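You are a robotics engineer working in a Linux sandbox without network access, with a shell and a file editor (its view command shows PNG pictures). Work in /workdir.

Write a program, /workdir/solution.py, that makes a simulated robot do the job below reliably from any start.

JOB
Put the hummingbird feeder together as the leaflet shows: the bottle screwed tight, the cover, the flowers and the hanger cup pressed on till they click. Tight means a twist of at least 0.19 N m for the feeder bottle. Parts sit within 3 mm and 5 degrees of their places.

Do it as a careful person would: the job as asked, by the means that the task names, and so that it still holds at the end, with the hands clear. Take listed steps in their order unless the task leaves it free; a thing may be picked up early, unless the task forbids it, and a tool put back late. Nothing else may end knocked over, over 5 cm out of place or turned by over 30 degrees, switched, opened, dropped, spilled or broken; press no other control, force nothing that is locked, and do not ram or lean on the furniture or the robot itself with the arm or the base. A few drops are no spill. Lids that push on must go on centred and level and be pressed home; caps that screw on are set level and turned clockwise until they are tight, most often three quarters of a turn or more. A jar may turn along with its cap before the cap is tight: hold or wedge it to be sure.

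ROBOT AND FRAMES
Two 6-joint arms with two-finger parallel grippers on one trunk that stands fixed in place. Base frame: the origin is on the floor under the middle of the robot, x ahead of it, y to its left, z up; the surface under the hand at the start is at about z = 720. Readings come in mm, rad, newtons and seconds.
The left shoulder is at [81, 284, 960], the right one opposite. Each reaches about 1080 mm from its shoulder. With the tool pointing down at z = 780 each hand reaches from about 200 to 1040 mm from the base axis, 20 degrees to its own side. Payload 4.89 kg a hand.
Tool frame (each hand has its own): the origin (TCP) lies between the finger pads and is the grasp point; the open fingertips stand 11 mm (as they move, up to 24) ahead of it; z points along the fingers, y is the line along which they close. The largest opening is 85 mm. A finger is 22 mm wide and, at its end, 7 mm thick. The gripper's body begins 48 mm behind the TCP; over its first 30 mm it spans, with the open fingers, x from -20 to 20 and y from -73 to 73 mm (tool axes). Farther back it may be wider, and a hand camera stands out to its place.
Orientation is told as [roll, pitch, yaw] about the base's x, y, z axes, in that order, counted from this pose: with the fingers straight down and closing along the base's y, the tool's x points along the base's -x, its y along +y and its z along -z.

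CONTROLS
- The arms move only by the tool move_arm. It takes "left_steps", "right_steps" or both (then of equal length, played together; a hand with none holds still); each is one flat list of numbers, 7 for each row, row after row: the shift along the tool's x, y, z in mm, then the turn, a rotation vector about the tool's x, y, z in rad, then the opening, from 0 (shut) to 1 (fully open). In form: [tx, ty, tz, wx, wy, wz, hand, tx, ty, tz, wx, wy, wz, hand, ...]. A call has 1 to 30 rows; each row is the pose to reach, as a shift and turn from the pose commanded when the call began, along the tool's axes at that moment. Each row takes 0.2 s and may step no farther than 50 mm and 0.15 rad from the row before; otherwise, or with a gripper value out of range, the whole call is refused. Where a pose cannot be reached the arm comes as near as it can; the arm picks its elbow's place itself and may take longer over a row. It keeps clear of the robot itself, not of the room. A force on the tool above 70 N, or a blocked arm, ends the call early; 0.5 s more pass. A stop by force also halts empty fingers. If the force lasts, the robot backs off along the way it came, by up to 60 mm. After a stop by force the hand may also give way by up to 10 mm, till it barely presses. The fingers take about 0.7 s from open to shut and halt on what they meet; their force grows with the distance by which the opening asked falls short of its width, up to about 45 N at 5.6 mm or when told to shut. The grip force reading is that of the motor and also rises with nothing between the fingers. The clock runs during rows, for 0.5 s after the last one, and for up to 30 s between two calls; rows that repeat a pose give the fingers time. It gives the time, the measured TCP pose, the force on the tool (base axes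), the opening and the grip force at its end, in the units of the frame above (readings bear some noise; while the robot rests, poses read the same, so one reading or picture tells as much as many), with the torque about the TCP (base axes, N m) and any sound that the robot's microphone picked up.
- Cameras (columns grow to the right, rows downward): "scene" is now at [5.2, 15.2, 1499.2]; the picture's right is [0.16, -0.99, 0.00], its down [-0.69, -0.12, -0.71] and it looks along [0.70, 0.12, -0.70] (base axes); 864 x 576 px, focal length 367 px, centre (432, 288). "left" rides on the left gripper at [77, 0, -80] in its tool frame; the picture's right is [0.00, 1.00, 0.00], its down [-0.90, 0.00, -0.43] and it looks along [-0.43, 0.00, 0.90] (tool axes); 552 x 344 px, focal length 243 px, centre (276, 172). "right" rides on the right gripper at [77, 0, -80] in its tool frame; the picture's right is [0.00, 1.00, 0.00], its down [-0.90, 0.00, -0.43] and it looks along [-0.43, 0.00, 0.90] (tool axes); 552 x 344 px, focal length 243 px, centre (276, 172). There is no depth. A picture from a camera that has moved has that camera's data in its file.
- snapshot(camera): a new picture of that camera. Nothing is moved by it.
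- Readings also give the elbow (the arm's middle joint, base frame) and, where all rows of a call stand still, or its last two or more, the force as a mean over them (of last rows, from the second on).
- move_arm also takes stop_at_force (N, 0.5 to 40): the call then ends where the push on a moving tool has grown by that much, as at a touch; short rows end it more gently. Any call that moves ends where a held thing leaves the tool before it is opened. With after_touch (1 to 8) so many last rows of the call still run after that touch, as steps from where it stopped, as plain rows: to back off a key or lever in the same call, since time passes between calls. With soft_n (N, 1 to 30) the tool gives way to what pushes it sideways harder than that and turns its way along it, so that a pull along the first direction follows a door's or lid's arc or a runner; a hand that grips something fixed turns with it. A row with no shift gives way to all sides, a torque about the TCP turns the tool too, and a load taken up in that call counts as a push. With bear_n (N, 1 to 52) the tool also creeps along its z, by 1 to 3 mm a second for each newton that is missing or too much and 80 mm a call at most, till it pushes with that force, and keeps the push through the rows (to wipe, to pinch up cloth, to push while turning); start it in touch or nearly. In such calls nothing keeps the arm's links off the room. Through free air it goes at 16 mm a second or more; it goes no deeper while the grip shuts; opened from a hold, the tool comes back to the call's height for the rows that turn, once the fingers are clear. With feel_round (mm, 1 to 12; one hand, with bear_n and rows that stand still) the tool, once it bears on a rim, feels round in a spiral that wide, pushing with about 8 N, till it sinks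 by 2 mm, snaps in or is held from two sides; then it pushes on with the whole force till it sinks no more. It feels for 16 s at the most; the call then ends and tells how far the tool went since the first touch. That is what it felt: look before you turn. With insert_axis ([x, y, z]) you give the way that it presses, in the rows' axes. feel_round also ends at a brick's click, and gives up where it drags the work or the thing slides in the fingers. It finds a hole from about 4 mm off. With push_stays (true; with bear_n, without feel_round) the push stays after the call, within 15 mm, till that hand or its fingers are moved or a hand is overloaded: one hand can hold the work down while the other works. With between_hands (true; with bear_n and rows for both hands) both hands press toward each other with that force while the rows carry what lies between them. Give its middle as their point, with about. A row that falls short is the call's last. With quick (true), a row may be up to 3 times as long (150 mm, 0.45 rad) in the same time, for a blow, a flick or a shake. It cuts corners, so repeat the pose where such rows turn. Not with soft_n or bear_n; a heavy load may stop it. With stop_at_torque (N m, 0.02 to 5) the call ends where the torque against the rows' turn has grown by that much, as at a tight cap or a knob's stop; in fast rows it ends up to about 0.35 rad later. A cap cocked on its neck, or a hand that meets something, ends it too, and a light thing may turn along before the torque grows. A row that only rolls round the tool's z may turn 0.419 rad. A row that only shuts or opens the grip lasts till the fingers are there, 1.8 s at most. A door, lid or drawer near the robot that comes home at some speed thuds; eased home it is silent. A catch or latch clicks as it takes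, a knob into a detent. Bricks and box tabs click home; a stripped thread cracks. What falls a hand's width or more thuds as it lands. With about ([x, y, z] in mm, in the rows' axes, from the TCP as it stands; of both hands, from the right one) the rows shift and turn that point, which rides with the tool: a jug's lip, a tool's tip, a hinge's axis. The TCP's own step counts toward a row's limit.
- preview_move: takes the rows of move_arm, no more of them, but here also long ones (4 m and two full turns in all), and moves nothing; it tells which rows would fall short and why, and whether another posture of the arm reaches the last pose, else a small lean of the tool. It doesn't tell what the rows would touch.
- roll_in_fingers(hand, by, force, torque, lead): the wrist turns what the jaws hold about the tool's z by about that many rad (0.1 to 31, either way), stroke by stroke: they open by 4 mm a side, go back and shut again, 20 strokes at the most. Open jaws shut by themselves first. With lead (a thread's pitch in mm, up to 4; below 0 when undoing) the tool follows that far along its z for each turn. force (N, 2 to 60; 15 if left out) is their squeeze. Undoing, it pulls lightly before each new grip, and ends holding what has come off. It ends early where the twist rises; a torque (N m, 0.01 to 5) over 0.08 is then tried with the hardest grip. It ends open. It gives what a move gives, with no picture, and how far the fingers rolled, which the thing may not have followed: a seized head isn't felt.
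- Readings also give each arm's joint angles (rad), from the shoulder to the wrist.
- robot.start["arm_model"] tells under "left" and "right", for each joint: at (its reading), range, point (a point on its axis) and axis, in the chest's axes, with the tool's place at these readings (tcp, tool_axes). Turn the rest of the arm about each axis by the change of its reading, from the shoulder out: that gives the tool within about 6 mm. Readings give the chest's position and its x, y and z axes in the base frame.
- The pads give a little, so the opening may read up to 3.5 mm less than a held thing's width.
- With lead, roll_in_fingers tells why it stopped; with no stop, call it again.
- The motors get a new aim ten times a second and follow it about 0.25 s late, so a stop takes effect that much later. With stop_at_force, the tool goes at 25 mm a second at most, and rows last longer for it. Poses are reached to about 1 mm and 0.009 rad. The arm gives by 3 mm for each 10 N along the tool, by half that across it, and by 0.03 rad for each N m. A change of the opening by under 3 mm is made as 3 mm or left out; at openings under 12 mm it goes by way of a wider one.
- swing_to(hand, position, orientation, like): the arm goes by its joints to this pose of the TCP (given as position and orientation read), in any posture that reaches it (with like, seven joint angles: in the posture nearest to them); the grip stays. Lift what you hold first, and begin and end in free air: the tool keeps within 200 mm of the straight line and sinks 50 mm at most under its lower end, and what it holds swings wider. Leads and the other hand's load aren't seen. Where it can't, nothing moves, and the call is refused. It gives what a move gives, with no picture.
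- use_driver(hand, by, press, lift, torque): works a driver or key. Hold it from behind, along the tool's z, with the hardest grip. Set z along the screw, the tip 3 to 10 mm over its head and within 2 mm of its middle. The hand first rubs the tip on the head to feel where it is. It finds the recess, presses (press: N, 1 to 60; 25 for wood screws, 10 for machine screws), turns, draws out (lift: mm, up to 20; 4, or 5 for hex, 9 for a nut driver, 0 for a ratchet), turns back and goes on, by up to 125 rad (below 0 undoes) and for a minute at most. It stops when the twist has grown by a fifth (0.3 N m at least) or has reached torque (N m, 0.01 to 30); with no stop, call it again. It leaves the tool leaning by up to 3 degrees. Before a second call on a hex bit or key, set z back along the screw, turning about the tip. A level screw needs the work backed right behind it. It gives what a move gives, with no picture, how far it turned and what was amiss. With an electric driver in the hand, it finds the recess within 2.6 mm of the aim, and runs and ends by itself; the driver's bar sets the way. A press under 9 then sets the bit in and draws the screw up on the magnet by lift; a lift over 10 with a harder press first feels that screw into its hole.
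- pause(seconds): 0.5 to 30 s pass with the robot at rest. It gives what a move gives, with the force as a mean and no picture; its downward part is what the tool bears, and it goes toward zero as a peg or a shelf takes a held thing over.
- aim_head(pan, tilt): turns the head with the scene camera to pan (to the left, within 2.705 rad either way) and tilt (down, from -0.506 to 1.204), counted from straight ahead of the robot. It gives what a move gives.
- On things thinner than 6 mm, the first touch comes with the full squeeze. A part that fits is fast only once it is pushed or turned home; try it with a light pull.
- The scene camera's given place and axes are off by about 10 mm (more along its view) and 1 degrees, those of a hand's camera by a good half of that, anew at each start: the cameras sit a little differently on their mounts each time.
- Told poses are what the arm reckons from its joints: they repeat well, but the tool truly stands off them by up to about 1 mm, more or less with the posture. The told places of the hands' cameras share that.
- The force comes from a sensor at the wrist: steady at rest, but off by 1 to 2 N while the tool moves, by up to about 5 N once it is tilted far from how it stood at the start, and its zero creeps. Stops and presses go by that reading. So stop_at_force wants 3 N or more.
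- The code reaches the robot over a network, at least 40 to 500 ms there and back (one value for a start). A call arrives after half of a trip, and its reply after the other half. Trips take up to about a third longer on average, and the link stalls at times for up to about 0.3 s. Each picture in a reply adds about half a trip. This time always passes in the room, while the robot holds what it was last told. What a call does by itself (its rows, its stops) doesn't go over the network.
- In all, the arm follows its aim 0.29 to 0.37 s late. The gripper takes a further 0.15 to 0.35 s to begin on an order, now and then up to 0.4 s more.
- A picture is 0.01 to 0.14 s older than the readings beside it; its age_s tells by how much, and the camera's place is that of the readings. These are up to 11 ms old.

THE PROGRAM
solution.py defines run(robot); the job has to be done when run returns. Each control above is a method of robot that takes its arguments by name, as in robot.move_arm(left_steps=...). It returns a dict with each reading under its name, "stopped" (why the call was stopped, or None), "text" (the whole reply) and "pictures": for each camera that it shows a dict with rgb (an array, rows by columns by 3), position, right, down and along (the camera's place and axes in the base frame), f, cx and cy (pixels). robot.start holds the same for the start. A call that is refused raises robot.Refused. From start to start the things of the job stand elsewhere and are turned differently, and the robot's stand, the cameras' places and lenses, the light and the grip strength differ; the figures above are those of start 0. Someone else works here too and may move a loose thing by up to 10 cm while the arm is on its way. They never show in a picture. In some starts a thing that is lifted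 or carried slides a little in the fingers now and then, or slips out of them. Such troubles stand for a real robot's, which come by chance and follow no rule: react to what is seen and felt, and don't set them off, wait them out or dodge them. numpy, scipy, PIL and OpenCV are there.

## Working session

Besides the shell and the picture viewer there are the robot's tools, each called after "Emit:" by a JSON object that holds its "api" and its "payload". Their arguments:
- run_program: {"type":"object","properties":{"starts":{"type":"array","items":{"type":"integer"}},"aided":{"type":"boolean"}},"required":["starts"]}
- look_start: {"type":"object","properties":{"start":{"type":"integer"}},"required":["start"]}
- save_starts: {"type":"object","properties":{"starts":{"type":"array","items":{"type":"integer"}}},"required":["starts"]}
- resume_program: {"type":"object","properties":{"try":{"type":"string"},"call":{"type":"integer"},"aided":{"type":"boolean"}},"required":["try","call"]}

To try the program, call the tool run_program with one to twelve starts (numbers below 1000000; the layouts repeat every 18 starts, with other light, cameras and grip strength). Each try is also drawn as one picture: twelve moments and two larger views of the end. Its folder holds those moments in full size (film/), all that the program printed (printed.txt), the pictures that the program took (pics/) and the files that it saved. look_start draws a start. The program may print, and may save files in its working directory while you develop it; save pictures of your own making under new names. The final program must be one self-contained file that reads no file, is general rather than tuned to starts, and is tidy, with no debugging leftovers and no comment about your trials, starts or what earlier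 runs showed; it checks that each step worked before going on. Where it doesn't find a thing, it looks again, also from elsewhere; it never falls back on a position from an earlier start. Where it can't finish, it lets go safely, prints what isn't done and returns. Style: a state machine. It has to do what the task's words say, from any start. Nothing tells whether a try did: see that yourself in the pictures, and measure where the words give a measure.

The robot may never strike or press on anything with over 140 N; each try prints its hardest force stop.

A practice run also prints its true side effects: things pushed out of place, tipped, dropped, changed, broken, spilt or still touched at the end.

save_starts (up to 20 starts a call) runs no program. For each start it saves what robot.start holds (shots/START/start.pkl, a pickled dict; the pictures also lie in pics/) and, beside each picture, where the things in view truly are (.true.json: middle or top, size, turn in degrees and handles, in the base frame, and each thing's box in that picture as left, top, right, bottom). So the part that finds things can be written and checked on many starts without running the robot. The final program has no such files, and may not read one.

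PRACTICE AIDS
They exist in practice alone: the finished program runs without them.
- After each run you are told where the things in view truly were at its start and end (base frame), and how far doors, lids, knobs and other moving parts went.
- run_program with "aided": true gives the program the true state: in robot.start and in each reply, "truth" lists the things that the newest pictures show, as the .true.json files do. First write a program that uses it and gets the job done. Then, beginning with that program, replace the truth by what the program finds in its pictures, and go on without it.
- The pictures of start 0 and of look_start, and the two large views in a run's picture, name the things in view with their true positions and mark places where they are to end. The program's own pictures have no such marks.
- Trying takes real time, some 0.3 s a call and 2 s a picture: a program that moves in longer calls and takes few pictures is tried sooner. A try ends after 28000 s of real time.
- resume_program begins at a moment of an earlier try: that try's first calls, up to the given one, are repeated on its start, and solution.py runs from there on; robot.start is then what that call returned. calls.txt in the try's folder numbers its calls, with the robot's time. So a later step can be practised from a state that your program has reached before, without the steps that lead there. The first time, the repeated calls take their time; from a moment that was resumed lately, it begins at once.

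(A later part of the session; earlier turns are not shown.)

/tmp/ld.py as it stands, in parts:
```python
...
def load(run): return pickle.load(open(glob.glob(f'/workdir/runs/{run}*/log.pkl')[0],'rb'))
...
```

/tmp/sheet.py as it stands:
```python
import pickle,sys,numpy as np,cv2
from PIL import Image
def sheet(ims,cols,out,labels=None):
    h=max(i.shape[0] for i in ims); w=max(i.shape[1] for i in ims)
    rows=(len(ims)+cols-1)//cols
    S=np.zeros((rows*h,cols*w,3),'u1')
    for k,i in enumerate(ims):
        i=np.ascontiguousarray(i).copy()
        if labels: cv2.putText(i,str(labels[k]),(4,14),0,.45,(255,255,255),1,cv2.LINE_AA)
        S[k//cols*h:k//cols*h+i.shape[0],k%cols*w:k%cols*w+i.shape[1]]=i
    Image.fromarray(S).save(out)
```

```bash
cd /workdir && cat dev/f_job.py dev/harness.py
```

```text
# ------------------------------------------------------------------------------------- the job

@dataclass
class Fitting:
    """How a part goes onto the feeder. Heights are those of its foot over the dish's foot."""
    missed: float       # where it is stopped if it is not over its opening
    entered: float      # where it is stopped inside its opening
    seated: float       # where it ends
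    play: float         # how far off it may be
    forces: tuple       # pushes to try till it clicks


FITTINGS = {COVER: Fitting(26.0, 22.8, COVER_SEAT, 2.5, (42, 52)),
            FLOWER: Fitting(COVER_SEAT + PLATE_TOP, 23.3, FLOWER_SEAT, 0.9, (20, 30, 42)),
            BOTTLE: Fitting(COVER_SEAT + COLLAR_TOP, BOTTLE_START, BOTTLE_START, 1.8, ()),
            CUP: Fitting(188.0, 182.0, CUP_SEAT, 1.8, (28, 38, 48))}
NUDGES = ((0, 0), (0, 0), (1, 0), (-1, 0), (0, 1), (0, -1))
SURVEY_SHOTS = ((670, 330, 0), (900, 330, 0), (830, 140, -80), (720, 100, 165), (780, 140, 80))
THREAD_PITCH, TIGHT_TORQUE = 4.0, 0.34
MOST_SETBACKS = 24


def around(point, reach):
    return tuple((max(c - reach, low), min(c + reach, high)) for c, (low, high) in zip(point, TABLE_AREA))


class Job:
    """The state machine. Each state does one step, checks it, and gives the next state."""

    def __init__(self, robot):
        self.link = Link(robot)
        self.arms = [Arm(self.link, name) for name in ("left", "right")]
        self.things = []        # all that stands or lies on the table, but the feeder
        self.feeder = None      # the dish; once the cover is on, its x points to a hole
        self.mounted = []       # the parts on the dish, in its axes
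        self.dish_placed = self.tight = False
        self.arm = self.part = self.grasp = None
        self.setbacks = 0

    def run(self):
        state = self.survey
        while state:
            try:
                state = state()
            except Setback as setback:
                print(f"{state.__name__}: {setback}")
                self.setbacks += 1
                state = self.recover if self.setbacks <= MOST_SETBACKS else self.finish

    # ---- what is known

    def count(self, shape):
        return sum(thing.shape is shape for thing in self.mounted)

    def assembly(self):
        if self.feeder is None:
            return []
        return [self.feeder] + [Thing(thing.shape, self.feeder.pose @ thing.pose) for thing in self.mounted]

    def loose_shapes(self):
        return [shape for shape in LOOSE if self.count(shape) < shape.count]

    def other(self, arm):
        return self.arms[arm is self.arms[0]]

    def room(self, arm, *ignored):
        other = self.other(arm)
        return Room([thing for thing in self.things + self.assembly() if thing not in ignored],
                    other.balls(other.joints, other.gap, other.load))

    def unfinished(self):
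        steps = [("the cover is not on", self.count(COVER)),
                 (f"{4 - self.count(FLOWER)} flowers are not in", self.count(FLOWER) == 4),
                 ("the bottle is not screwed tight", self.tight),
                 ("the hanger cup is not on", self.count(CUP))]
        return [text for text, done in steps if not done]

    def openings(self, shape):
        """Where the foot of the next part of this shape may end, in the feeder's axes."""
        taken = [level(thing.pose.p) for thing in self.mounted if thing.shape is shape]
        places = [place for place in (HOLE_PLACES if shape is FLOWER else [np.zeros(3)])
                  if all(length(place - other) > 10 for other in taken)]
        return [place + FITTINGS[shape].seated * Z for place in places]

    def mounting(self, arm, load, gap, turning=0.0):
        """The cost and the best pose in which this arm can bring a held part to its seat."""
        if load.shape is COVER:
            yaws = bearing(self.feeder.pose.x) + (45 + 30 * np.arange(12)) * DEG
        else:
            yaws = np.arange(24) * 15 * DEG
        poses = [pose for place in self.openings(load.shape)
                 for pose in upright_poses(load.pose, self.feeder.pose.outer(place), yaws)]
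        return best_placing(arm, load, poses, self.room(arm, self.part), gap, turning)

    def laying(self, arm, load, gap):
        """The cost and the best pose in which this arm can put a held part on the table."""
        room = self.room(arm, self.part)
        if load.shape is DISH:
            places = free_places(room.things, WORK_PLACE, 90)
        else:
            places = free_places(room.things, np.array([680.0, 60 + 200 * arm.side, TABLE]), 45 + load.shape.middle)
        for place in places[:12:3]:
            poses = (upright_poses(load.pose, place, np.arange(18) * 20 * DEG) if load.shape is DISH
                     else lying_poses(arm, load, place))
            cost, pose = best_placing(arm, load, poses, room, gap)
            if pose is not None:
                return cost, pose
        return np.inf, None

    def plan_grasp(self, arm, turning=0.0):
        def follow_up(grasp):
            load = Thing(self.part.shape, grasp.pose.inverse() @ self.part.pose)
            if grasp.direct and self.part.shape is not DISH:
                cost = self.mounting(arm, load, grasp.width + 8)[0]
                if cost < np.inf:
                    return cost
                grasp.direct = False
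                return 30 + self.laying(arm, load, grasp.width + 8)[0]
            return self.laying(arm, load, grasp.width + 8)[0]

        return best_grasp(arm, self.part, self.room(arm, self.part), follow_up, turning)

    # ---- moving and looking

    def travel(self, arm, goal, *ignored):
        if goal is None:
            raise Setback(f"the {arm.name} arm can't get there")
        if length(goal.p - arm.pose.p) > 0.3 or arm.pose.angle_to(goal) > 0.003:
            arm.follow(route(arm, goal, self.room(arm, *ignored)))

    def park(self, arm):
        goal = Pose((450, 600 * arm.side, 1080), turn(0.3 * arm.side * Z) @ DOWN)
        if length(goal.p - arm.pose.p) > 20:
            self.travel(arm, goal)

    def let_go(self, arm, gap):
        """Opens the fingers and draws the hand back."""
        arm.set_gap(gap)
        arm.load = None
        arm.move(raised(arm, arm.pose.shifted(-30 * arm.pose.z), 0))
        arm.move(raised(arm, arm.pose, arm.pose.p[2] + 45))

    def without_known(self, view):
        """The view without the leaflet, whose drawings look like the parts."""
        return view.without(solids_of(*[thing for thing in self.things if thing.shape is LEAFLET]), 3)

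    def without_top(self, view):
        return view.without(solids_of(*[thing for thing in self.assembly() if thing.shape in (BOTTLE, CUP)]), 3)

    def track_feeder(self, view, slack=8.0):
        """Follows small moves of the feeder. False if its place is in plain view and it isn't there."""
        view, shape = self.without_top(view), feeder_shape(self.mounted)
        ways = freedom([slack * X, slack * Y])
        reach = int(np.clip(slack * view.scale_at(self.feeder.middle), 4, 12))
        fit = fit_outline(view, shape, self.feeder.pose, ways, (reach, 4, 2))
        if fit.seen < 0.15:
            return None
        if fit.support < 0.35:
            return False
        turned = with_details(view, shape, fit.pose, slack)
        kept = fit_outline(view, shape, fit.pose, table_freedom(shape, fit.pose, slack), (3, 2), True)
        self.feeder.pose = (turned if turned.support > kept.support + 0.02 or shape is DISH else kept).pose
        return True

    def spot_feeder(self, view):
        """Tells whether the feeder shows anywhere round its last place, and takes its new one."""
        found = detect(self.without_known(view), [feeder_shape(self.mounted)], around(self.feeder.middle, 200))
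        if found:
            self.move_feeder(found[0].pose)
        return bool(found)

    def move_feeder(self, pose):
        """Takes a new pose of the feeder, with the least turn that looks the same."""
        period = {0: 60, 1: 90}.get(len(self.mounted), 90 if self.count(FLOWER) == 4 else 360) * DEG
        old = bearing(self.feeder.pose.x)
        self.feeder.pose = Pose(pose.p, turn((old + wrapped(bearing(pose.x) - old, period)) * Z))

    def vantages(self, arm, view, hover, rise):
        """Poses near the hover, from which the camera sees the feeder past the load; the best first."""
        ring = self.feeder.pose.outer(np.vstack([circle(RING_RADIUS, RING_Z), circle(50, 30)]))
        ahead, room = unit(level(hover.x + 2 * hover.z * (abs(hover.z[2]) < 0.8))), self.room(arm)
        options = []
        for back, side in product((0, -60, 60, -120, 120, -180), (0, -70, 70, -135, 135)):
            pose = hover.shifted(back * ahead + side * np.cross(Z, ahead) + (rise + 30 * bool(back or side)) * Z)
            shown = view.shows(view.project((arm.pose @ pose.inverse()).outer(ring))).mean()
            options.append((min(shown, 0.85) - np.hypot(back, side) / 450, pose))
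        return [pose for _, pose in sorted(options, key=lambda option: -option[0])
                if pose.p[0] > TABLE_AREA[0][0] + 70 and room.along(arm, [pose], arm.gap, arm.load) > 12]

    def watch_feeder(self, arm, hover):
        """Measures where the feeder is, with the hand that holds a part; if it has gone, looks from higher up."""
        view = arm.look().without(solids_of(arm.held), 3)
        for rise, choice in ((0, 0), (170, 0), (0, 0), (240, 3), (0, 1)):
            poses = self.vantages(arm, view, hover(), rise)
            if len(poses) > choice:
                self.travel(arm, poses[choice])
                view = self.look_at_load(arm)
                if rise:
                    self.spot_feeder(view)
                elif self.track_feeder(view):
                    return
        raise Setback("the feeder is not where it was")

    def look_for_part(self, arm, reach):
        """Brings the part and its neighbours up to date. Tells whether the part was seen."""
        view, part = self.without_known(arm.look()), self.part
        if part is not self.feeder:
            view = view.without(solids_of(*self.assembly()), 3)
        shapes = [DISH] * (part is self.feeder) + self.loose_shapes()
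        found = [thing for thing in detect(view, shapes, around(part.middle, reach))
                 if thing.score > 0.66 or length(thing.middle - part.middle) < 15]
        for known in self.things:
            same = [thing for thing in found if thing.shape is known.shape and known is not part
                    and length(level(thing.middle - known.middle)) < (20 if known.shape is FLOWER else 140)]
            if same:
                found.remove(same[0])
                known.pose = same[0].pose
        found = [thing for thing in found if thing.shape is part.shape]
        if found:
            part.pose = min(found, key=lambda thing: length(thing.middle - part.middle)).pose
        return bool(found)

    def check_load(self, arm):
        if abs(arm.gap - self.grasp.width + 1) > (2.2 if arm.load.shape is DISH else 8):
            name, arm.load = arm.load.shape.name, None
            raise Setback(f"the {name} is not between the fingers")

    def look_at_load(self, arm):
        """Measures how the part sits between the fingers. Gives the view without it."""
        view = arm.look()
        self.check_load(arm)
        fit = fit_held(view, arm.load.shape, arm.pose, arm.held.pose)
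        if fit.support > 0.5:
            arm.load = Thing(arm.load.shape, arm.pose.inverse() @ fit.pose)
        return view.without(solids_of(arm.held), 3)

    # ---- states

    def survey(self):
        """Looks over the whole table, from the head and with both hands."""
        for arm in self.arms:
            self.park(arm)
        self.link.call("aim_head", pan=0.1, tilt=0.8)
        picture = self.link.call("snapshot", camera="scene")["pictures"]["scene"]
        shapes = [feeder_shape(self.mounted)] + self.loose_shapes()
        hints = detect(View(picture, camera_pose(picture)), [LEAFLET] + shapes)
        self.things = ([thing for thing in self.things if thing.shape is LEAFLET]
                       or [thing for thing in hints if thing.shape is LEAFLET])
        sightings = []
        for arm in self.arms:
            arm.set_gap(FULL_GAP)
            shots = []
            for x, y, roll in SURVEY_SHOTS:
                target = np.array([x + 15 * (self.setbacks % 3), 90 + arm.side * y, TABLE])
                pose = viewpoint(arm, target, 440, self.room(arm), roll * DEG * arm.side)
                if pose is not None:
                    self.travel(arm, pose)
                    shots.append(arm.photograph())
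            self.park(arm)
            sightings += self.read_survey(arm, shots, shapes)
        things = agreed(sightings, [hint for hint in hints if hint.shape is not LEAFLET])
        feeders = [thing for thing in things if thing.shape is shapes[0]]
        if not feeders:
            raise Setback("the dish is not to be seen")
        if self.feeder:
            self.move_feeder(feeders[0].pose)
        self.feeder = self.feeder or feeders[0]
        self.dish_placed |= is_good_place(self.feeder.pose.p, [thing for thing in things if thing is not feeders[0]])
        for shape in shapes[1:]:
            loose = [thing for thing in things if thing.shape is shape and self.feeder.distance(thing.middle[None]) > 0]
            self.things += loose[:shape.count - self.count(shape)]
        shape = self.next_shape()
        if shape not in (None, DISH) and all(thing.shape is not shape for thing in self.things):
            raise Setback(f"no {shape.name} is to be seen")
        return self.choose

    def read_survey(self, arm, shots, shapes):
        """The things in a hand's pictures. The first time, they calibrate its camera."""
        def sighted():
            views = [arm.view(*shot) for shot in shots]
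            for leaflet in self.things if arm.calibrated else ():
                fits = [fit_outline(view, LEAFLET, leaflet.pose, table_freedom(LEAFLET, leaflet.pose, 40),
                                    (24, 12, 5, 2)) for view in views]
                best = max(fits, key=lambda fit: fit.support * min(fit.seen, 0.3))
                if best.support > 0.6 and best.seen > 0.15:
                    leaflet.pose = best.pose
            return [(shot[1], view, detect(self.without_known(view), shapes)) for shot, view in zip(shots, views)]

        for _ in range(0 if arm.calibrated else 2):
            arm.view(*shots[0])
            tcp = pads_place([shot[0] for shot in shots], arm.mount, arm.wood)
            if tcp is not None:
                arm.mount = arm.mount.shifted(-arm.mount.outer(tcp))
            arm.mount, pairs = fit_mount(arm.mount, sighted(), tcp)
            arm.calibrated = pairs >= 8
        found = sighted()
        return [thing for _, _, things in found for thing in things]

    def next_shape(self):
        if not self.dish_placed:
            return DISH
        return next((shape for shape in (COVER, FLOWER, BOTTLE, CUP) if self.count(shape) < shape.count), None)
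< truncated lines 303-393 >
...(self, arm, tool_at):
        """Brings the held part just over its opening, by what the hand camera shows of both."""
        shape, missed = arm.load.shape, FITTINGS[arm.load.shape].missed
        for _ in range(3):
            self.watch_feeder(arm, lambda: tool_at(missed + 24))
            self.travel(arm, tool_at(missed + 10))
            if self.track_feeder(self.look_at_load(arm), 3.0 if shape is FLOWER else 0.3) is not False:
                return arm.move(tool_at(missed + 4))
        raise Setback(f"the {shape.name} could not be lined up")

    def push_in(self, arm, tool_at):
        """Lowers the held part and presses it home. Tells whether it went in."""
        shape, fitting, clicks = arm.load.shape, FITTINGS[arm.load.shape], self.link.clicks

        def height():
            return arm.held.pose.p[2] - TABLE

        for force in (4, 7):
            if height() > fitting.entered + 1.5:
                arm.feel(tool_at(fitting.entered - 5), force, 2.0)
        forces = [10] * int(height() > fitting.entered + 1.5 or shape is BOTTLE) + list(fitting.forces)
        for force in forces:
            if self.link.clicks == clicks and (force == 10 or height() < fitting.entered + 5):
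                arm.press(force)
        arm.press(2, 6)
        self.check_load(arm)
        if self.link.clicks > clicks or (shape is BOTTLE and abs(height() - fitting.seated) < 4):
            return True
        if shape is FLOWER and abs(height() - fitting.missed) < 6:
            sight = arm.held.pose.p - (arm.pose @ arm.mount).p
            touching = arm.held.pose.shifted(sight * (fitting.missed - height()) / sight[2])
            arm.load = Thing(shape, arm.pose.inverse() @ touching)
        return False

    def mount(self):
        """Brings the held part into its opening and presses it till it clicks."""
        arm = self.arm
        shape, fitting = arm.load.shape, FITTINGS[arm.load.shape]
        pose = self.mounting(arm, arm.load, self.grasp.width + 8, turning=0.5)[1]
        if pose is None:
            raise Setback(f"the {shape.name} can't be brought to its place from this grasp")
        place = min(self.openings(shape), key=lambda place: length(self.feeder.pose.outer(place) - pose.p))
        tool = pose @ arm.load.pose.inverse()
        for dx, dy in NUDGES:
            nudge = fitting.play * turn(bearing(tool.y) * Z) @ (dy, dx, 0)

            def tool_at(height):
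                upright = turn_onto(tool.R @ arm.load.pose.z, Z) @ tool.R
                foot = self.feeder.pose.outer(level(place) + height * Z) + nudge
                return Pose(foot - upright @ arm.load.pose.p, upright)

            self.line_up(arm, tool_at)
            if self.push_in(arm, tool_at):
                break
            arm.move(tool_at(fitting.missed + 12))
        else:
            raise Setback(f"the {shape.name} did not go in")
        R = turn(bearing(arm.held.pose.x) * Z)
        if shape is COVER:
            self.feeder.pose = Pose(self.feeder.pose.p, R)
        self.mounted.append(Thing(shape, Pose(place, self.feeder.pose.R.T @ R)))
        print(f"the {shape.name} is {'in the collar' if shape is BOTTLE else 'on: it clicked'}")
        self.let_go(arm, self.grasp.width + (10 if shape is FLOWER else 18))
        return self.choose

    def over_bottle(self, arm, height, wrist):
        """The hand pointing down over the bottle, with its last joint at this angle (clockwise less)."""
        joints = arm.solve(Pose(self.feeder.pose.p + height * Z, DOWN))
        if joints is None:
            return None
        return arm.chain(np.append(joints[:5], wrist * arm.side))[0]

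    def measure_bottle(self, arm):
        """Looks down on the standing bottle and takes its height."""
        bottle = next(thing for thing in self.mounted if thing.shape is BOTTLE)
        arm.opening = FULL_GAP
        for wrist in (0.0, 1.5, -1.5):
            self.travel(arm, self.over_bottle(arm, BOTTLE_START + BOTTLE_TOP + 60, wrist))
            view = arm.look()
            if self.track_feeder(view):
                fits = [fit_outline(view, BOTTLE, self.feeder.pose @ Pose(z * Z), freedom([X, Y, 5 * Z]))
                        for z in (BOTTLE_SEAT, BOTTLE_START, COVER_SEAT + COLLAR_TOP)]
                fit = max(fits, key=lambda fit: fit.support)
                if fit.support > 0.45:
                    bottle.pose = Pose((fit.pose.p[2] - TABLE) * Z)
                    return bottle.pose.p[2]
            else:
                self.spot_feeder(view)
        self.mounted.remove(bottle)
        self.tight = False
        raise Setback("the bottle does not stand in the collar")

    def holding_pose(self, holder, turner):
        """The pose in which shut fingertips press on the cover between two flowers."""
        sweep = [turner.solve(self.over_bottle(turner, BOTTLE_SEAT + 124, wrist)) for wrist in np.linspace(-2.4, 2.4, 9)]
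        room = Room(self.room(holder).things, np.vstack([turner.balls(joints, 72) for joints in sweep]))
        options = []
        for k, lean, aside in product(range(4), (40, 34, 46), (0, -15, 15)):
            outward = heading(bearing(self.feeder.pose.x) + (45 + 90 * k) * DEG)
            R = axes_from(-turn(aside * DEG * Z) @ outward * np.sin(lean * DEG) - Z * np.cos(lean * DEG), -Z)
            pose = Pose(self.feeder.pose.p + 51 * outward + (COVER_SEAT + PLATE_TOP) * Z - R @ (11, 0, 24), R)
            clear = room.along(holder, [pose.shifted(12 * Z), pose.shifted(25 * Z - 50 * pose.z)], 0)
            if clear > 3:
                options.append((holder.strain(holder.solve(pose.shifted(12 * Z))) + 40 / clear + abs(aside) / 5
                                + abs(lean - 40) / 5, pose))
        return min(options, key=lambda option: option[0], default=(np.inf, None))

    def screw(self):
        """One hand holds the cover down while the other turns the bottle till the twist says tight."""
        pairs = [(turner, self.other(turner)) for turner in self.arms
                 if self.over_bottle(turner, BOTTLE_START + BOTTLE_TOP + 60, 0) is not None]
        if not pairs:
            raise Setback("no hand reaches over the bottle")
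        turner, holder = min(pairs, key=lambda pair: self.holding_pose(pair[1], pair[0])[0] + (pair[0] is not self.arm))
        self.park(holder)
        height = self.measure_bottle(turner)
        pose = self.holding_pose(holder, turner)[1]
        if pose is None:
            raise Setback("no hand can hold the cover")
        holder.opening = 0
        self.travel(holder, pose.shifted(25 * Z - 50 * pose.z))
        holder.move(pose.shifted(10 * Z))
        holder.feel(pose.shifted(-6 * Z), 5, 2.0)
        if abs(holder.pose.p[2] - pose.p[2]) > 4:
            raise Setback("the holding hand did not meet the cover")
        holder.press(18, push_stays=True)
        self.track_feeder(turner.look())
        torque, turned = self.turn_bottle(turner, height)
        turner.move(turner.pose.shifted(90 * Z))
        holder.move(pose.shifted(10 * Z))
        holder.move(pose.shifted(25 * Z - 50 * pose.z))
        self.park(holder)
        height = self.measure_bottle(turner)
        print(f"the bottle took {turned / 2 / np.pi:.1f} turns and {torque:.2f} N m; "
              f"it stands {height - BOTTLE_SEAT:+.1f} mm off its seat")
        if torque < TIGHT_TORQUE or height > BOTTLE_SEAT + 4:
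            raise Setback("the bottle is not tight")
        self.tight, self.arm = True, turner
        next(thing for thing in self.mounted if thing.shape is BOTTLE).pose = Pose(BOTTLE_SEAT * Z)
        return self.choose

    def turn_bottle(self, arm, height):
        """Turns clockwise, stroke by stroke, going down with the thread. Gives the last twist and the angle."""
        def screwed(angle):
            sink = min(THREAD_PITCH * angle / 2 / np.pi, max(height - BOTTLE_SEAT + 1, 0))
            return arm.pose.turned(turn(-angle * Z), arm.pose.p).shifted(-sink * Z)

        def wrist():
            return arm.joints[5] * arm.side

        turned, twist = 0.0, 0.0
        arm.opening = 72
        arm.follow(swing(arm, arm.pose, self.over_bottle(arm, arm.pose.p[2] - TABLE, 2.3), True))
        if arm.feel(self.over_bottle(arm, height + 124, 2.3), 8):
            raise Setback("the fingers met the bottle's top")
        while turned < 28:
            zero = arm.reading("torque")[2]
            arm.set_gap(0)
            if abs(arm.gap - 54) > 6:
                raise Setback("the bottle is not between the fingers")
            begin, sunk = wrist(), arm.pose.p[2]
            if twist < 0.1:
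                arm.play([screwed(angle) for angle in np.arange(1, 31) * 0.14], stop_at_torque=0.1)
                twist = abs(arm.reading("torque")[2] - zero)
            while twist < TIGHT_TORQUE and wrist() > -2.6 and (twist > 0.1 or wrist() > -1.7):
                arm.play([screwed(0.12 if twist < 0.1 else 0.04 if twist < 0.26 else 0.015)] * 3)
                twist = max(abs(arm.reading("torque")[2] - zero), 0.0)
            turned += begin - wrist()
            height -= sunk - arm.pose.p[2]
            arm.set_gap(72)
            if twist >= TIGHT_TORQUE:
                break
            arm.follow(swing(arm, arm.pose, self.over_bottle(arm, height + 124, 2.3), True))
        return twist, turned

    def inspect(self):
        """A last look at the feeder: every part has to show at its place."""
        arm = self.arm
        arm.opening = FULL_GAP
        self.travel(arm, viewpoint(arm, self.feeder.pose.p + 110 * Z, 330, self.room(arm), leans=(20, 30, 10, 0)))
        view = arm.look()
        self.track_feeder(view)
        return self.finish

    def recover(self):
        """After a setback: frees the hands, puts down what they hold, and looks at everything anew."""
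        for arm in self.arms:
            if arm.load is None and arm.pose.p[2] < 1000:
                arm.set_gap(arm.gap + 12 if 8 < arm.gap < 60 and arm.opening == 0 else arm.gap)
                arm.move(raised(arm, arm.pose.shifted(-25 * arm.pose.z), arm.pose.p[2] + 60))
        if self.arm and self.arm.load:
            self.check_load(self.arm)
            self.lay_down()
        return self.survey

    def finish(self):
        """Puts down what is still held, takes the hands away, and tells what is not done."""
        for arm in self.arms:
            try:
                if arm.load:
                    self.lay_down()
                self.park(arm)
            except Setback as setback:
                print(f"finish: {setback}")
        print("not done: " + "; ".join(self.unfinished()) if self.unfinished() else "the feeder is put together")


def run(robot):
    Job(robot).run()


# ==== dev harness
import pickle as _pk, time as _time, traceback as _tb
_LOG=[]; _run=run; _T={}
_NAMES={'feeder dish':'dish','feeder cover':'cover','feeder flower':'flower','feeder bottle':'bottle','hanger cup':'cup'}
_call=Link.call
def _logged(self,control,**a):
    rep=_call(self,control,**a)
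    _T['n']=_T.get('n',0)+1
    extra=[l for l in rep['text'].split('\n') if l.strip() and not l.startswith(('clock','left_','right_','chest','head','left joints','right joints','stopped in'))]
    if control=='snapshot':
        _T['truth']=rep.get('truth')
        _LOG.append(dict(n=_T['n'],cam=a['camera'],pic=rep['pictures'][a['camera']],truth=rep.get('truth'),tag=_T.get('state'),
            read={k:v for k,v in self.readings.items() if k.startswith(('left_','right_'))},notes=[]))
    else:
        h='left' if 'left_steps' in a else 'right'
        r=self.readings
        opts={k:v for k,v in a.items() if not k.endswith('steps') and k!='insert_axis'}
        _F.write(f"{_T['n']} t{r['clock']} {control} {h} n{len(a.get(h+'_steps',[]))//7} {opts} p{r[h+'_position']} F{r[h+'_contact_force']} Tz{r[h+'_torque'][2]} gap{r[h+'_finger_gap']} {(rep['stopped'] or '')[:70]} {extra or ''}\n"); _F.flush()
    return rep
Link.call=_logged
def _dbg(*a):
    _F.write('   # '+' '.join(str(x) for x in a)+'\n'); _F.flush()
def _cmp(t):
    n=t.shape.name
    c=t.pose.p+t.pose.z*{'dish':13,'cover':16.5,'flower':12,'bottle':80,'cup':29.5,'flower block':9,'bottle block':12,'dish with cover':35.8}.get(t.shape.name,0)
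    s=f"{t.shape.name} {c.round(0)} tilt{t.tilt/DEG:.1f} s{t.score:.2f}"
    T=[T for T in _T.get('truth') or [] if _NAMES.get(T['name'],T['name'])==n]
    if T:
        T=min(T,key=lambda T:length(c-T['centre'])); s+=f" ERR{(c-T['centre']).round(1)} truetilt{T['tilt']}"
    if _LOG: _LOG[-1]['notes'].append((t.shape.name,t.pose.p,t.pose.R))
    return s
_detect=detect
def detect(view,shapes,area=TABLE_AREA):
    r=_detect(view,shapes,area)
    if _T.get('state')!='survey':
        _LOG[-1]['camera']=(view.camera.p,view.camera.R)
        for t in r: _dbg('pic',len(_LOG)-1,'det',_cmp(t))
    return r
_fit_held=fit_held
def fit_held(view,shape,tool,expected,*a,**k):
    f=_fit_held(view,shape,tool,expected,*a,**k); _LOG[-1]['camera']=(view.camera.p,view.camera.R)
    _LOG[-1]['expected']=(shape.name,expected.p,expected.R)
    _dbg('pic',len(_LOG)-1,'held',_cmp(Thing(shape,f.pose,f.support)),f'seen{f.seen:.2f} surp{f.surprise:.1f} dfoot',((f.pose.p-expected.p)@tool.R).round(1),'dang',round(angle_between(f.pose.z,expected.z)/DEG,1),'foot',f.pose.p.round(1))
    _T['foot']=(f.pose.p,tool,shape)
    return f
def _wrap(name):
    f=getattr(Job,name)
    def g(self,*a,**k):
        _T['state']=name; _dbg('STATE',name,f'cpu{_time.process_time():.0f}')
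        r=f(self,*a,**k)
        if name=='survey':
            _T['truth']=[T for e in _LOG for T in e['truth'] or []]
            for t in self.things: _dbg('map',_cmp(t))
            for arm in self.arms: _dbg('mount',arm.name,arm.mount.p.round(2),turn_vector(arm.mount.R).round(4))
        return r
    g.__name__=name
    setattr(Job,name,g)
for _n in Job.STATES if hasattr(Job,'STATES') else ('survey','choose','approach','pick','lay_down','mount','screw','inspect','recover','finish'):
    if hasattr(Job,_n): _wrap(_n)
def _off(job):
    if not _T.get('foot'): return ''
    p,tool,shape=_T.pop('foot'); hs=job.feeder.pose.outer(np.array(HOLE_PLACES if shape is FLOWER else [0*X]))
    d=min((level(p-h) for h in hs),key=length); a=unit(level(tool.x))
    return f'off x{d@a:.2f} y{d@np.cross(Z,a):.2f} z{p[2]-TABLE:.1f}'
_see=Job.track_feeder
def _track(self,view,*a,**k):
    r=_see(self,view,*a,**k); _LOG[-1]['camera']=(view.camera.p,view.camera.R)
    _dbg('pic',len(_LOG)-1,'feeder',r,_cmp(self.feeder),f'yaw{bearing(self.feeder.pose.x)/DEG:.1f}',_off(self)); return r
Job.track_feeder=_track
def run(robot):
    global _F
    _F=open('trace.txt','w')
    import builtins; _p=builtins.print
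    globals()['print']=lambda *a:(_p(*a),_dbg('PRINT',*a))
    try: _run(robot)
    except Exception: _p(_tb.format_exc()[-900:]); _dbg(_tb.format_exc())
    finally: _pk.dump(_LOG,open('log.pkl','wb'))
MOST_SETBACKS=3
```

```bash
cd /workdir && sed -n 295,400p dev/f_job.py; cat /tmp/tr /tmp/v.py /tmp/ld.py /tmp/ed.py; ls runs | tail -30
```

```text
            arm.calibrated = pairs >= 8
        found = sighted()
        return [thing for _, _, things in found for thing in things]

    def next_shape(self):
        if not self.dish_placed:
            return DISH
        return next((shape for shape in (COVER, FLOWER, BOTTLE, CUP) if self.count(shape) < shape.count), None)

    def choose(self):
        """Decides on the next step in the leaflet's order, and on the part and the hand for it."""
        if self.feeder is None:
            return self.survey
        if self.count(BOTTLE) and not self.tight:
            return self.screw
        shape = self.next_shape()
        if shape is None:
            return self.inspect
        parts = [thing for thing in self.things + [self.feeder] if thing.shape is shape]
        if not parts:
            return self.survey
        plans = []
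        pairs = [(part, arm) for part, arm in product(parts, self.arms) if arm.calibrated]
        for self.part, arm in sorted(pairs, key=lambda pair: length(pair[0].middle - pair[1].base)):
            grasp = self.plan_grasp(arm)
            if grasp:
                plans.append((grasp.cost, self.part, arm, grasp))
                if grasp.direct and grasp.cost < 20:
                    break
        if not plans:
            raise Setback(f"no hand can take the {shape.name}")
        _, self.part, self.arm, self.grasp = min(plans, key=lambda plan: plan[0])
        self.park(self.other(self.arm))
        return self.approach

    def approach(self):
        """Brings the hand over the part and looks again, till what it sees bears out the grasp."""
        arm = self.arm
        for _ in range(4):
            arm.opening = max(self.grasp.opening, 62)
            self.travel(arm, self.grasp.standoff)
            before = self.part.middle
            if not self.look_for_part(arm, 130):
                arm.opening = FULL_GAP
                self.travel(arm, viewpoint(arm, level(before) + TABLE * Z, 380, self.room(arm)))
                if not self.look_for_part(arm, 200):
                    raise Setback(f"the {self.part.shape.name} is not where it was")
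                return self.choose
            self.grasp = self.plan_grasp(arm, turning=6)
            if self.grasp is None:
                return self.choose
            if length(self.grasp.standoff.p - arm.pose.p) < 25 and arm.pose.angle_to(self.grasp.pose) < 0.3:
                return self.pick
        raise Setback(f"the {self.part.shape.name} does not stay in place")

    def pick(self):
        arm, grasp, part = self.arm, self.grasp, self.part
        arm.opening = grasp.opening
        arm.move(grasp.standoff)
        arm.move(grasp.standoff.toward(grasp.pose, 0.3))
        for _ in range(2):
            if not arm.feel(grasp.pose, 7) or length(arm.pose.p - grasp.pose.p) < 1.5:
                break
        else:
            raise Setback(f"the fingers met something on the way to the {part.shape.name}")
        arm.set_gap(0)
        pose = arm.pose.inverse() @ part.pose
        off_centre = (grasp.pose.inverse() @ part.pose).p[1] - pose.p[1]
        arm.load = Thing(part.shape, pose.shifted(off_centre * Y))
        self.check_load(arm)
        self.things = [thing for thing in self.things if thing is not part]
        arm.move(raised(arm, arm.pose, arm.pose.p[2] + 12))
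        arm.move(grasp.standoff)
        if part is self.feeder:
            self.check_load(arm)
            return self.lay_down
        self.look_at_load(arm)
        return self.mount if grasp.direct else self.lay_down

    def lay_down(self):
        """Puts the held thing on a free place: the dish for the work, a part for a better grasp."""
        arm = self.arm
        shape, gap = arm.load.shape, self.grasp.opening
        pose = self.laying(arm, arm.load, gap)[1]
        if pose is None:
            raise Setback(f"there is no place for the {shape.name}")
        tool = pose @ arm.load.pose.inverse()
        self.travel(arm, tool.shifted(35 * Z), self.part)
        self.check_load(arm)
        arm.feel(tool.shifted((-3 if shape is DISH else -0.5) * Z), 5)
        thing = Thing(shape, on_table(shape, arm.held.middle, pose.R))
        self.let_go(arm, gap)
        if shape is DISH:
            self.feeder, self.dish_placed = thing, True
        else:
            self.things.append(thing)
        return self.choose

    def line_up(self, arm, tool_at):
        """Brings the held part just over its opening, by what the hand camera shows of both."""
        shape, missed = arm.load.shape, FITTINGS[arm.load.shape].missed
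        for _ in range(3):
            self.watch_feeder(arm, lambda: tool_at(missed + 24))
            self.travel(arm, tool_at(missed + 10))
            if self.track_feeder(self.look_at_load(arm), 3.0 if shape is FLOWER else 0.3) is not False:
                return arm.move(tool_at(missed + 4))
#!/bin/bash
# tr RUN [from-regex]: condensed trace
grep -hv "^[0-9]* t[0-9.]* move_arm [a-z]* n[0-9]* {} .*gap[0-9.]*  $" /workdir/runs/$1*/trace.txt | sed -e 's/stopped in row/STOP/; s/(\(left\|right\) hand): the force on the tool changed[a-z ,.]*//; s/move_arm //; s/stop_at_force/saf/; s/^   # //; s/dish with cover/base/; s/  */ /g' | sed -n "${2:-1},${3:-\$}p" | cut -c1-170
exec(open('/tmp/ld.py').read())
L=load(sys.argv[1]); ks=eval(sys.argv[2]); s=int(sys.argv[3]); box=eval(sys.argv[4]) if len(sys.argv)>4 else None
sheet([show(L[k],s,box) for k in ks],int(sys.argv[5]) if len(sys.argv)>5 else 2,'/tmp/o.png',ks)
import pickle,sys,time
sys.path.insert(0,'/tmp')
from sheet import sheet
import glob
for f in sorted(glob.glob('/workdir/dev/[a-f]_*.py')): exec(compile(open(f).read(),f,'exec'))
def told(pic):
    A=np.stack([pic['right'],pic['down'],pic['along']],1); u,_,vt=np.linalg.svd(A); return Pose(pic['position'],u@vt)
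NAMES={'feeder dish':DISH,'feeder cover':COVER,'feeder flower':FLOWER,'feeder bottle':BOTTLE,'hanger cup':CUP,'flower block':RACK,'bottle block':BLOCK,'leaflet':LEAFLET}
def drawn(view,things,s=1,hid=True):
    im=cv2.resize(view.rgb.astype('u1'),None,fx=s,fy=s,interpolation=cv2.INTER_CUBIC)
    if hid:
        cs,_=cv2.findContours(cv2.resize(view.hidden,None,fx=s,fy=s).astype('u1'),cv2.RETR_LIST,cv2.CHAIN_APPROX_NONE); cv2.drawContours(im,cs,-1,(255,0,255),1)
    for t in things:
        for sol in [t.shape.solids]+[[h] for h in t.shape.holes]:
            o,n=outline(view,sol,t.pose)
            for p in (view.project(t.pose.outer(o))+.5)*s-.5: cv2.circle(im,tuple(np.round(p).astype(int).clip(-999,9999)),0,(0,255,255),-1)
        cv2.putText(im,f'{t.shape.name[:3]}{t.score:.2f}',tuple((view.project(t.middle)*s+8).astype(int)),0,.35,(0,0,255),1)
    return im
def ctr(t):
    return t.pose.p+t.pose.z*{'dish':13,'cover':16.5,'flower':12,'bottle':80,'cup':29.5,'flower block':9,'bottle block':12}.get(t.shape.name,0)
def toolof(e,h=None):
    h=h or e['cam']; r=e['read']
    return Pose(r[h+'_position'],Rotation.from_euler('xyz',r[h+'_orientation']).as_matrix()@DOWN)
def load(run): return pickle.load(open(glob.glob(f'/workdir/runs/{run}*/log.pkl')[0],'rb'))
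SH={s.name:s for s in (DISH,COVER,FLOWER,BOTTLE,CUP,RACK,BLOCK,LEAFLET)}
def show(e,s=1,box=None):
    v=View(e['pic'],Pose(*e['camera']) if 'camera' in e else told(e['pic']),[0,0,0])
    im=drawn(v,[Thing(SH[n],Pose(p,R)) for n,p,R in e['notes']] if 'camera' in e else [],s)
    if box: x,y,w,h=box; im=im[y*s:(y+h)*s,x*s:(x+w)*s]
    return im
def sub(path,*pairs):
    path='/workdir/dev/'+path; s=open(path).read()
    for a,b in zip(pairs[::2],pairs[1::2]):
        assert s.count(a)==1,(s.count(a),a)
        s=s.replace(a,b)
    open(path,'w').write(s)
def between(path,a,b,new):
    path='/workdir/dev/'+path; s=open(path).read(); i=s.index(a); j=s.index(b,i+1) if b else len(s)
    open(path,'w').write(s[:i]+new+s[j:])
005_start8
006_start8
007_start8
008_start8
009_start8
010_start8
011_start8
012_start8
013_start8
014_start8
015_start8
016_start19
016_start22
016_start25
016_start28
016_start31
016_start32
016_start44
016_start48
017_start20
018_start20
019_start20
020_start0
020_start20
021_start12
021_start13
021_start14
021_start4
021_start7
021_start8
```

```bash
cd /workdir && ls shots | tr '\n' ' '; python3 - <<'E'
import json,glob
for s in range(18):
    fs=glob.glob(f'shots/{s}/pics/*scene*.true.json') or glob.glob(f'shots/{s}/*scene*.true.json')
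    if not fs: print(s,'none'); continue
    T=json.load(open(fs[0]))
    if isinstance(T,dict): T=T.get('things',T)
    print('==',s)
    print('; '.join(f"{t['name'].replace('feeder ','')} {[round(x) for x in t['centre']]} y{t.get('yaw')} t{t.get('tilt')}" for t in T if any(k in t['name'] for k in ('feeder','hanger','block','leaflet'))))
E
```

```text
0 1 10 11 12 13 14 15 16 17 2 3 4 5 6 7 8 9 == 0
dish [889, 127, 733] y-84.0 t0; cover [624, 499, 736] y126.0 t0; flower [762, 29, 732] y82.0 t0; flower [931, -176, 732] y179.0 t0; flower [880, -151, 732] y-11.0 t0; flower [672, -232, 732] y130.0 t0; bottle [685, 131, 748] y-125.0 t90; hanger cup [800, 313, 744] y-146.0 t92; flower block [725, -115, 729] y-90.0 t0; bottle block [860, -70, 732] y-90.0 t0
== 1
dish [723, 312, 733] y-47.0 t0; cover [956, 282, 736] y78.0 t0; flower [657, 18, 732] y119.0 t0; flower [852, -332, 732] y161.0 t0; flower [703, -181, 732] y139.0 t0; flower [926, -310, 732] y-144.0 t0; bottle [957, 37, 748] y-23.0 t90; hanger cup [891, 513, 744] y153.0 t92; flower block [825, -165, 729] y-90.0 t0; bottle block [960, -120, 732] y-90.0 t0
== 2
dish [791, 122, 733] y-118.0 t0; cover [582, 233, 736] y150.0 t0; flower [627, 13, 732] y-56.0 t0; flower [912, -231, 732] y-18.0 t0; flower [763, -251, 732] y-86.0 t0; flower [613, -239, 732] y-41.0 t0; bottle [833, -338, 748] y65.0 t90; hanger cup [796, 435, 744] y-42.0 t92; flower block [675, -165, 729] y-90.0 t0; bottle block [810, -120, 732] y-90.0 t0
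== 3
dish [822, 170, 733] y30.0 t0; cover [627, 278, 736] y4.0 t0; flower [905, -144, 732] y136.0 t0; flower [896, -1, 732] y-67.0 t0; flower [677, 16, 732] y159.0 t0; flower [841, -229, 732] y47.0 t0; bottle [744, -81, 748] y1.0 t90; hanger cup [647, 158, 744] y165.0 t92; flower block [675, -115, 729] y-90.0 t0
== 4
dish [775, 20, 733] y-109.0 t0; cover [911, 243, 736] y166.0 t0; flower [1030, -131, 732] y-121.0 t0; flower [650, -157, 732] y-179.0 t0; flower [934, -173, 732] y-112.0 t0; flower [665, -294, 732] y77.0 t0; bottle [918, -307, 748] y142.0 t90; hanger cup [678, 334, 744] y-18.0 t92; flower block [725, -215, 729] y-90.0 t0; bottle block [860, -170, 732] y-90.0 t0
== 5
dish [803, 206, 733] y-91.0 t0; cover [669, 433, 736] y-47.0 t0; flower [624, 202, 732] y90.0 t0; flower [984, 120, 732] y-40.0 t0; flower [638, 73, 732] y48.0 t0; flower [670, 135, 732] y-133.0 t0; bottle [847, -151, 748] y-164.0 t90; hanger cup [854, 394, 744] y95.0 t92; flower block [725, -15, 729] y-90.0 t0; bottle block [860, 30, 732] y-90.0 t0
== 6
dish [615, 234, 733] y123.0 t0; cover [840, 360, 736] y81.0 t0; flower [890, 86, 732] y-163.0 t0; flower [795, -217, 732] y119.0 t0; flower [882, 143, 732] y129.0 t0; flower [650, -118, 732] y-126.0 t0; bottle [943, -50, 748] y53.0 t90; hanger cup [797, 185, 744] y109.0 t92; flower block [676, -154, 729] y-107.0 t0; bottle block [810, -70, 732] y-90.0 t0
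== 7
dish [715, 197, 733] y88.0 t0; cover [737, 383, 736] y30.0 t0; flower [864, 276, 732] y54.0 t0; flower [786, 57, 732] y145.0 t0; flower [672, -41, 729] y-28.0 t62; flower [796, -141, 732] y-63.0 t0; bottle [958, 153, 748] y-63.0 t90; hanger cup [701, 607, 744] y-135.0 t92; flower block [716, -45, 729] y-93.0 t0
== 8
dish [678, 305, 733] y107.0 t0; cover [910, 396, 736] y71.0 t0; flower [883, 41, 732] y91.0 t0; flower [739, -87, 732] y47.0 t0; flower [1022, 233, 732] y122.0 t0; flower [886, -94, 732] y55.0 t0; bottle [737, 33, 748] y11.0 t90; hanger cup [855, 532, 744] y-114.0 t92; flower block [825, -15, 729] y-90.0 t0
== 9
dish [845, 159, 733] y-80.0 t0; cover [851, 348, 736] y-92.0 t0; flower [659, 111, 732] y-91.0 t0; flower [630, 60, 732] y135.0 t0; flower [864, -193, 732] y96.0 t0; flower [599, -71, 732] y35.0 t0; bottle [801, -92, 748] y17.0 t90; hanger cup [702, 512, 744] y172.0 t92; flower block [725, -65, 729] y-90.0 t0
== 10
dish [807, 234, 733] y-168.0 t0; cover [627, 523, 736] y-162.0 t0; flower [805, 21, 732] y83.0 t0; flower [650, -203, 732] y-35.0 t0; flower [889, -174, 732] y147.0 t0; flower [650, -19, 732] y138.0 t0; bottle [736, -269, 749] y-158.0 t93; hanger cup [624, 274, 744] y-100.0 t92; flower block [725, -115, 729] y-90.0 t0; leaflet [1046, 349, 853] y-96.0 t0; bottle block [860, -70, 732] y-90.0 t0
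== 11
dish [911, 177, 733] y-174.0 t0; cover [890, 401, 736] y111.0 t0; flower [852, -263, 732] y-176.0 t0; flower [725, 142, 732] y-166.0 t0; flower [962, 13, 732] y45.0 t0; flower [699, -116, 732] y107.0 t0; bottle [693, 19, 748] y-100.0 t90; hanger cup [759, 265, 744] y-177.0 t92; flower block [825, -115, 729] y-90.0 t0
== 12
dish [877, 156, 733] y88.0 t0; cover [937, 390, 736] y-160.0 t0; flower [697, -173, 732] y-27.0 t0; flower [672, -66, 732] y-105.0 t0; flower [884, -206, 732] y124.0 t0; flower [855, -97, 732] y-151.0 t0; bottle [1054, -129, 748] y5.0 t90; hanger cup [840, 550, 744] y-150.0 t92; flower block [775, -65, 729] y-90.0 t0
== 13
dish [927, 114, 733] y-169.0 t0; cover [713, 323, 736] y102.0 t0; flower [743, 76, 732] y13.0 t0; flower [968, -197, 732] y59.0 t0; flower [742, -117, 732] y74.0 t180; flower [789, -12, 732] y94.0 t0; bottle [731, -310, 748] y-78.0 t90; hanger cup [908, 309, 744] y32.0 t92; flower block [665, -100, 729] y-106.0 t0
== 14
dish [783, 223, 733] y72.0 t0; cover [771, 580, 736] y-19.0 t0; flower [727, 402, 732] y-167.0 t0; flower [981, 43, 732] y61.0 t0; flower [818, -210, 732] y127.0 t0; flower [690, 29, 732] y78.0 t0; bottle [969, 400, 748] y18.0 t90; hanger cup [863, 457, 744] y85.0 t92; flower block [775, -15, 729] y-90.0 t0; bottle block [910, 30, 732] y-90.0 t0
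== 15
dish [881, 47, 733] y101.0 t0; cover [889, 296, 736] y143.0 t0; flower [876, -302, 732] y-132.0 t0; flower [560, -274, 732] y-75.0 t0; flower [667, 0, 732] y170.0 t0; flower [760, -262, 732] y-90.0 t0; bottle [871, -188, 748] y101.0 t90; hanger cup [541, 284, 744] y95.0 t92; flower block [725, -165, 729] y-90.0 t0
== 16
dish [704, 251, 733] y96.0 t0; cover [747, 497, 736] y-91.0 t0; flower [802, 126, 732] y-92.0 t0; flower [888, 182, 732] y-15.0 t0; flower [660, -60, 732] y146.0 t0; flower [525, 154, 732] y-144.0 t0; bottle [1017, 65, 748] y9.0 t90; flower block [725, -15, 729] y-90.0 t0
== 17
dish [880, 195, 733] y92.0 t0; cover [751, 414, 736] y-47.0 t0; flower [582, 51, 732] y-157.0 t0; flower [730, 158, 732] y157.0 t0; flower [724, 30, 732] y168.0 t0; flower [815, 71, 732] y-27.0 t0; bottle [991, 15, 748] y5.0 t90; hanger cup [766, 575, 744] y-49.0 t92; flower block [775, -65, 729] y-90.0 t0
```

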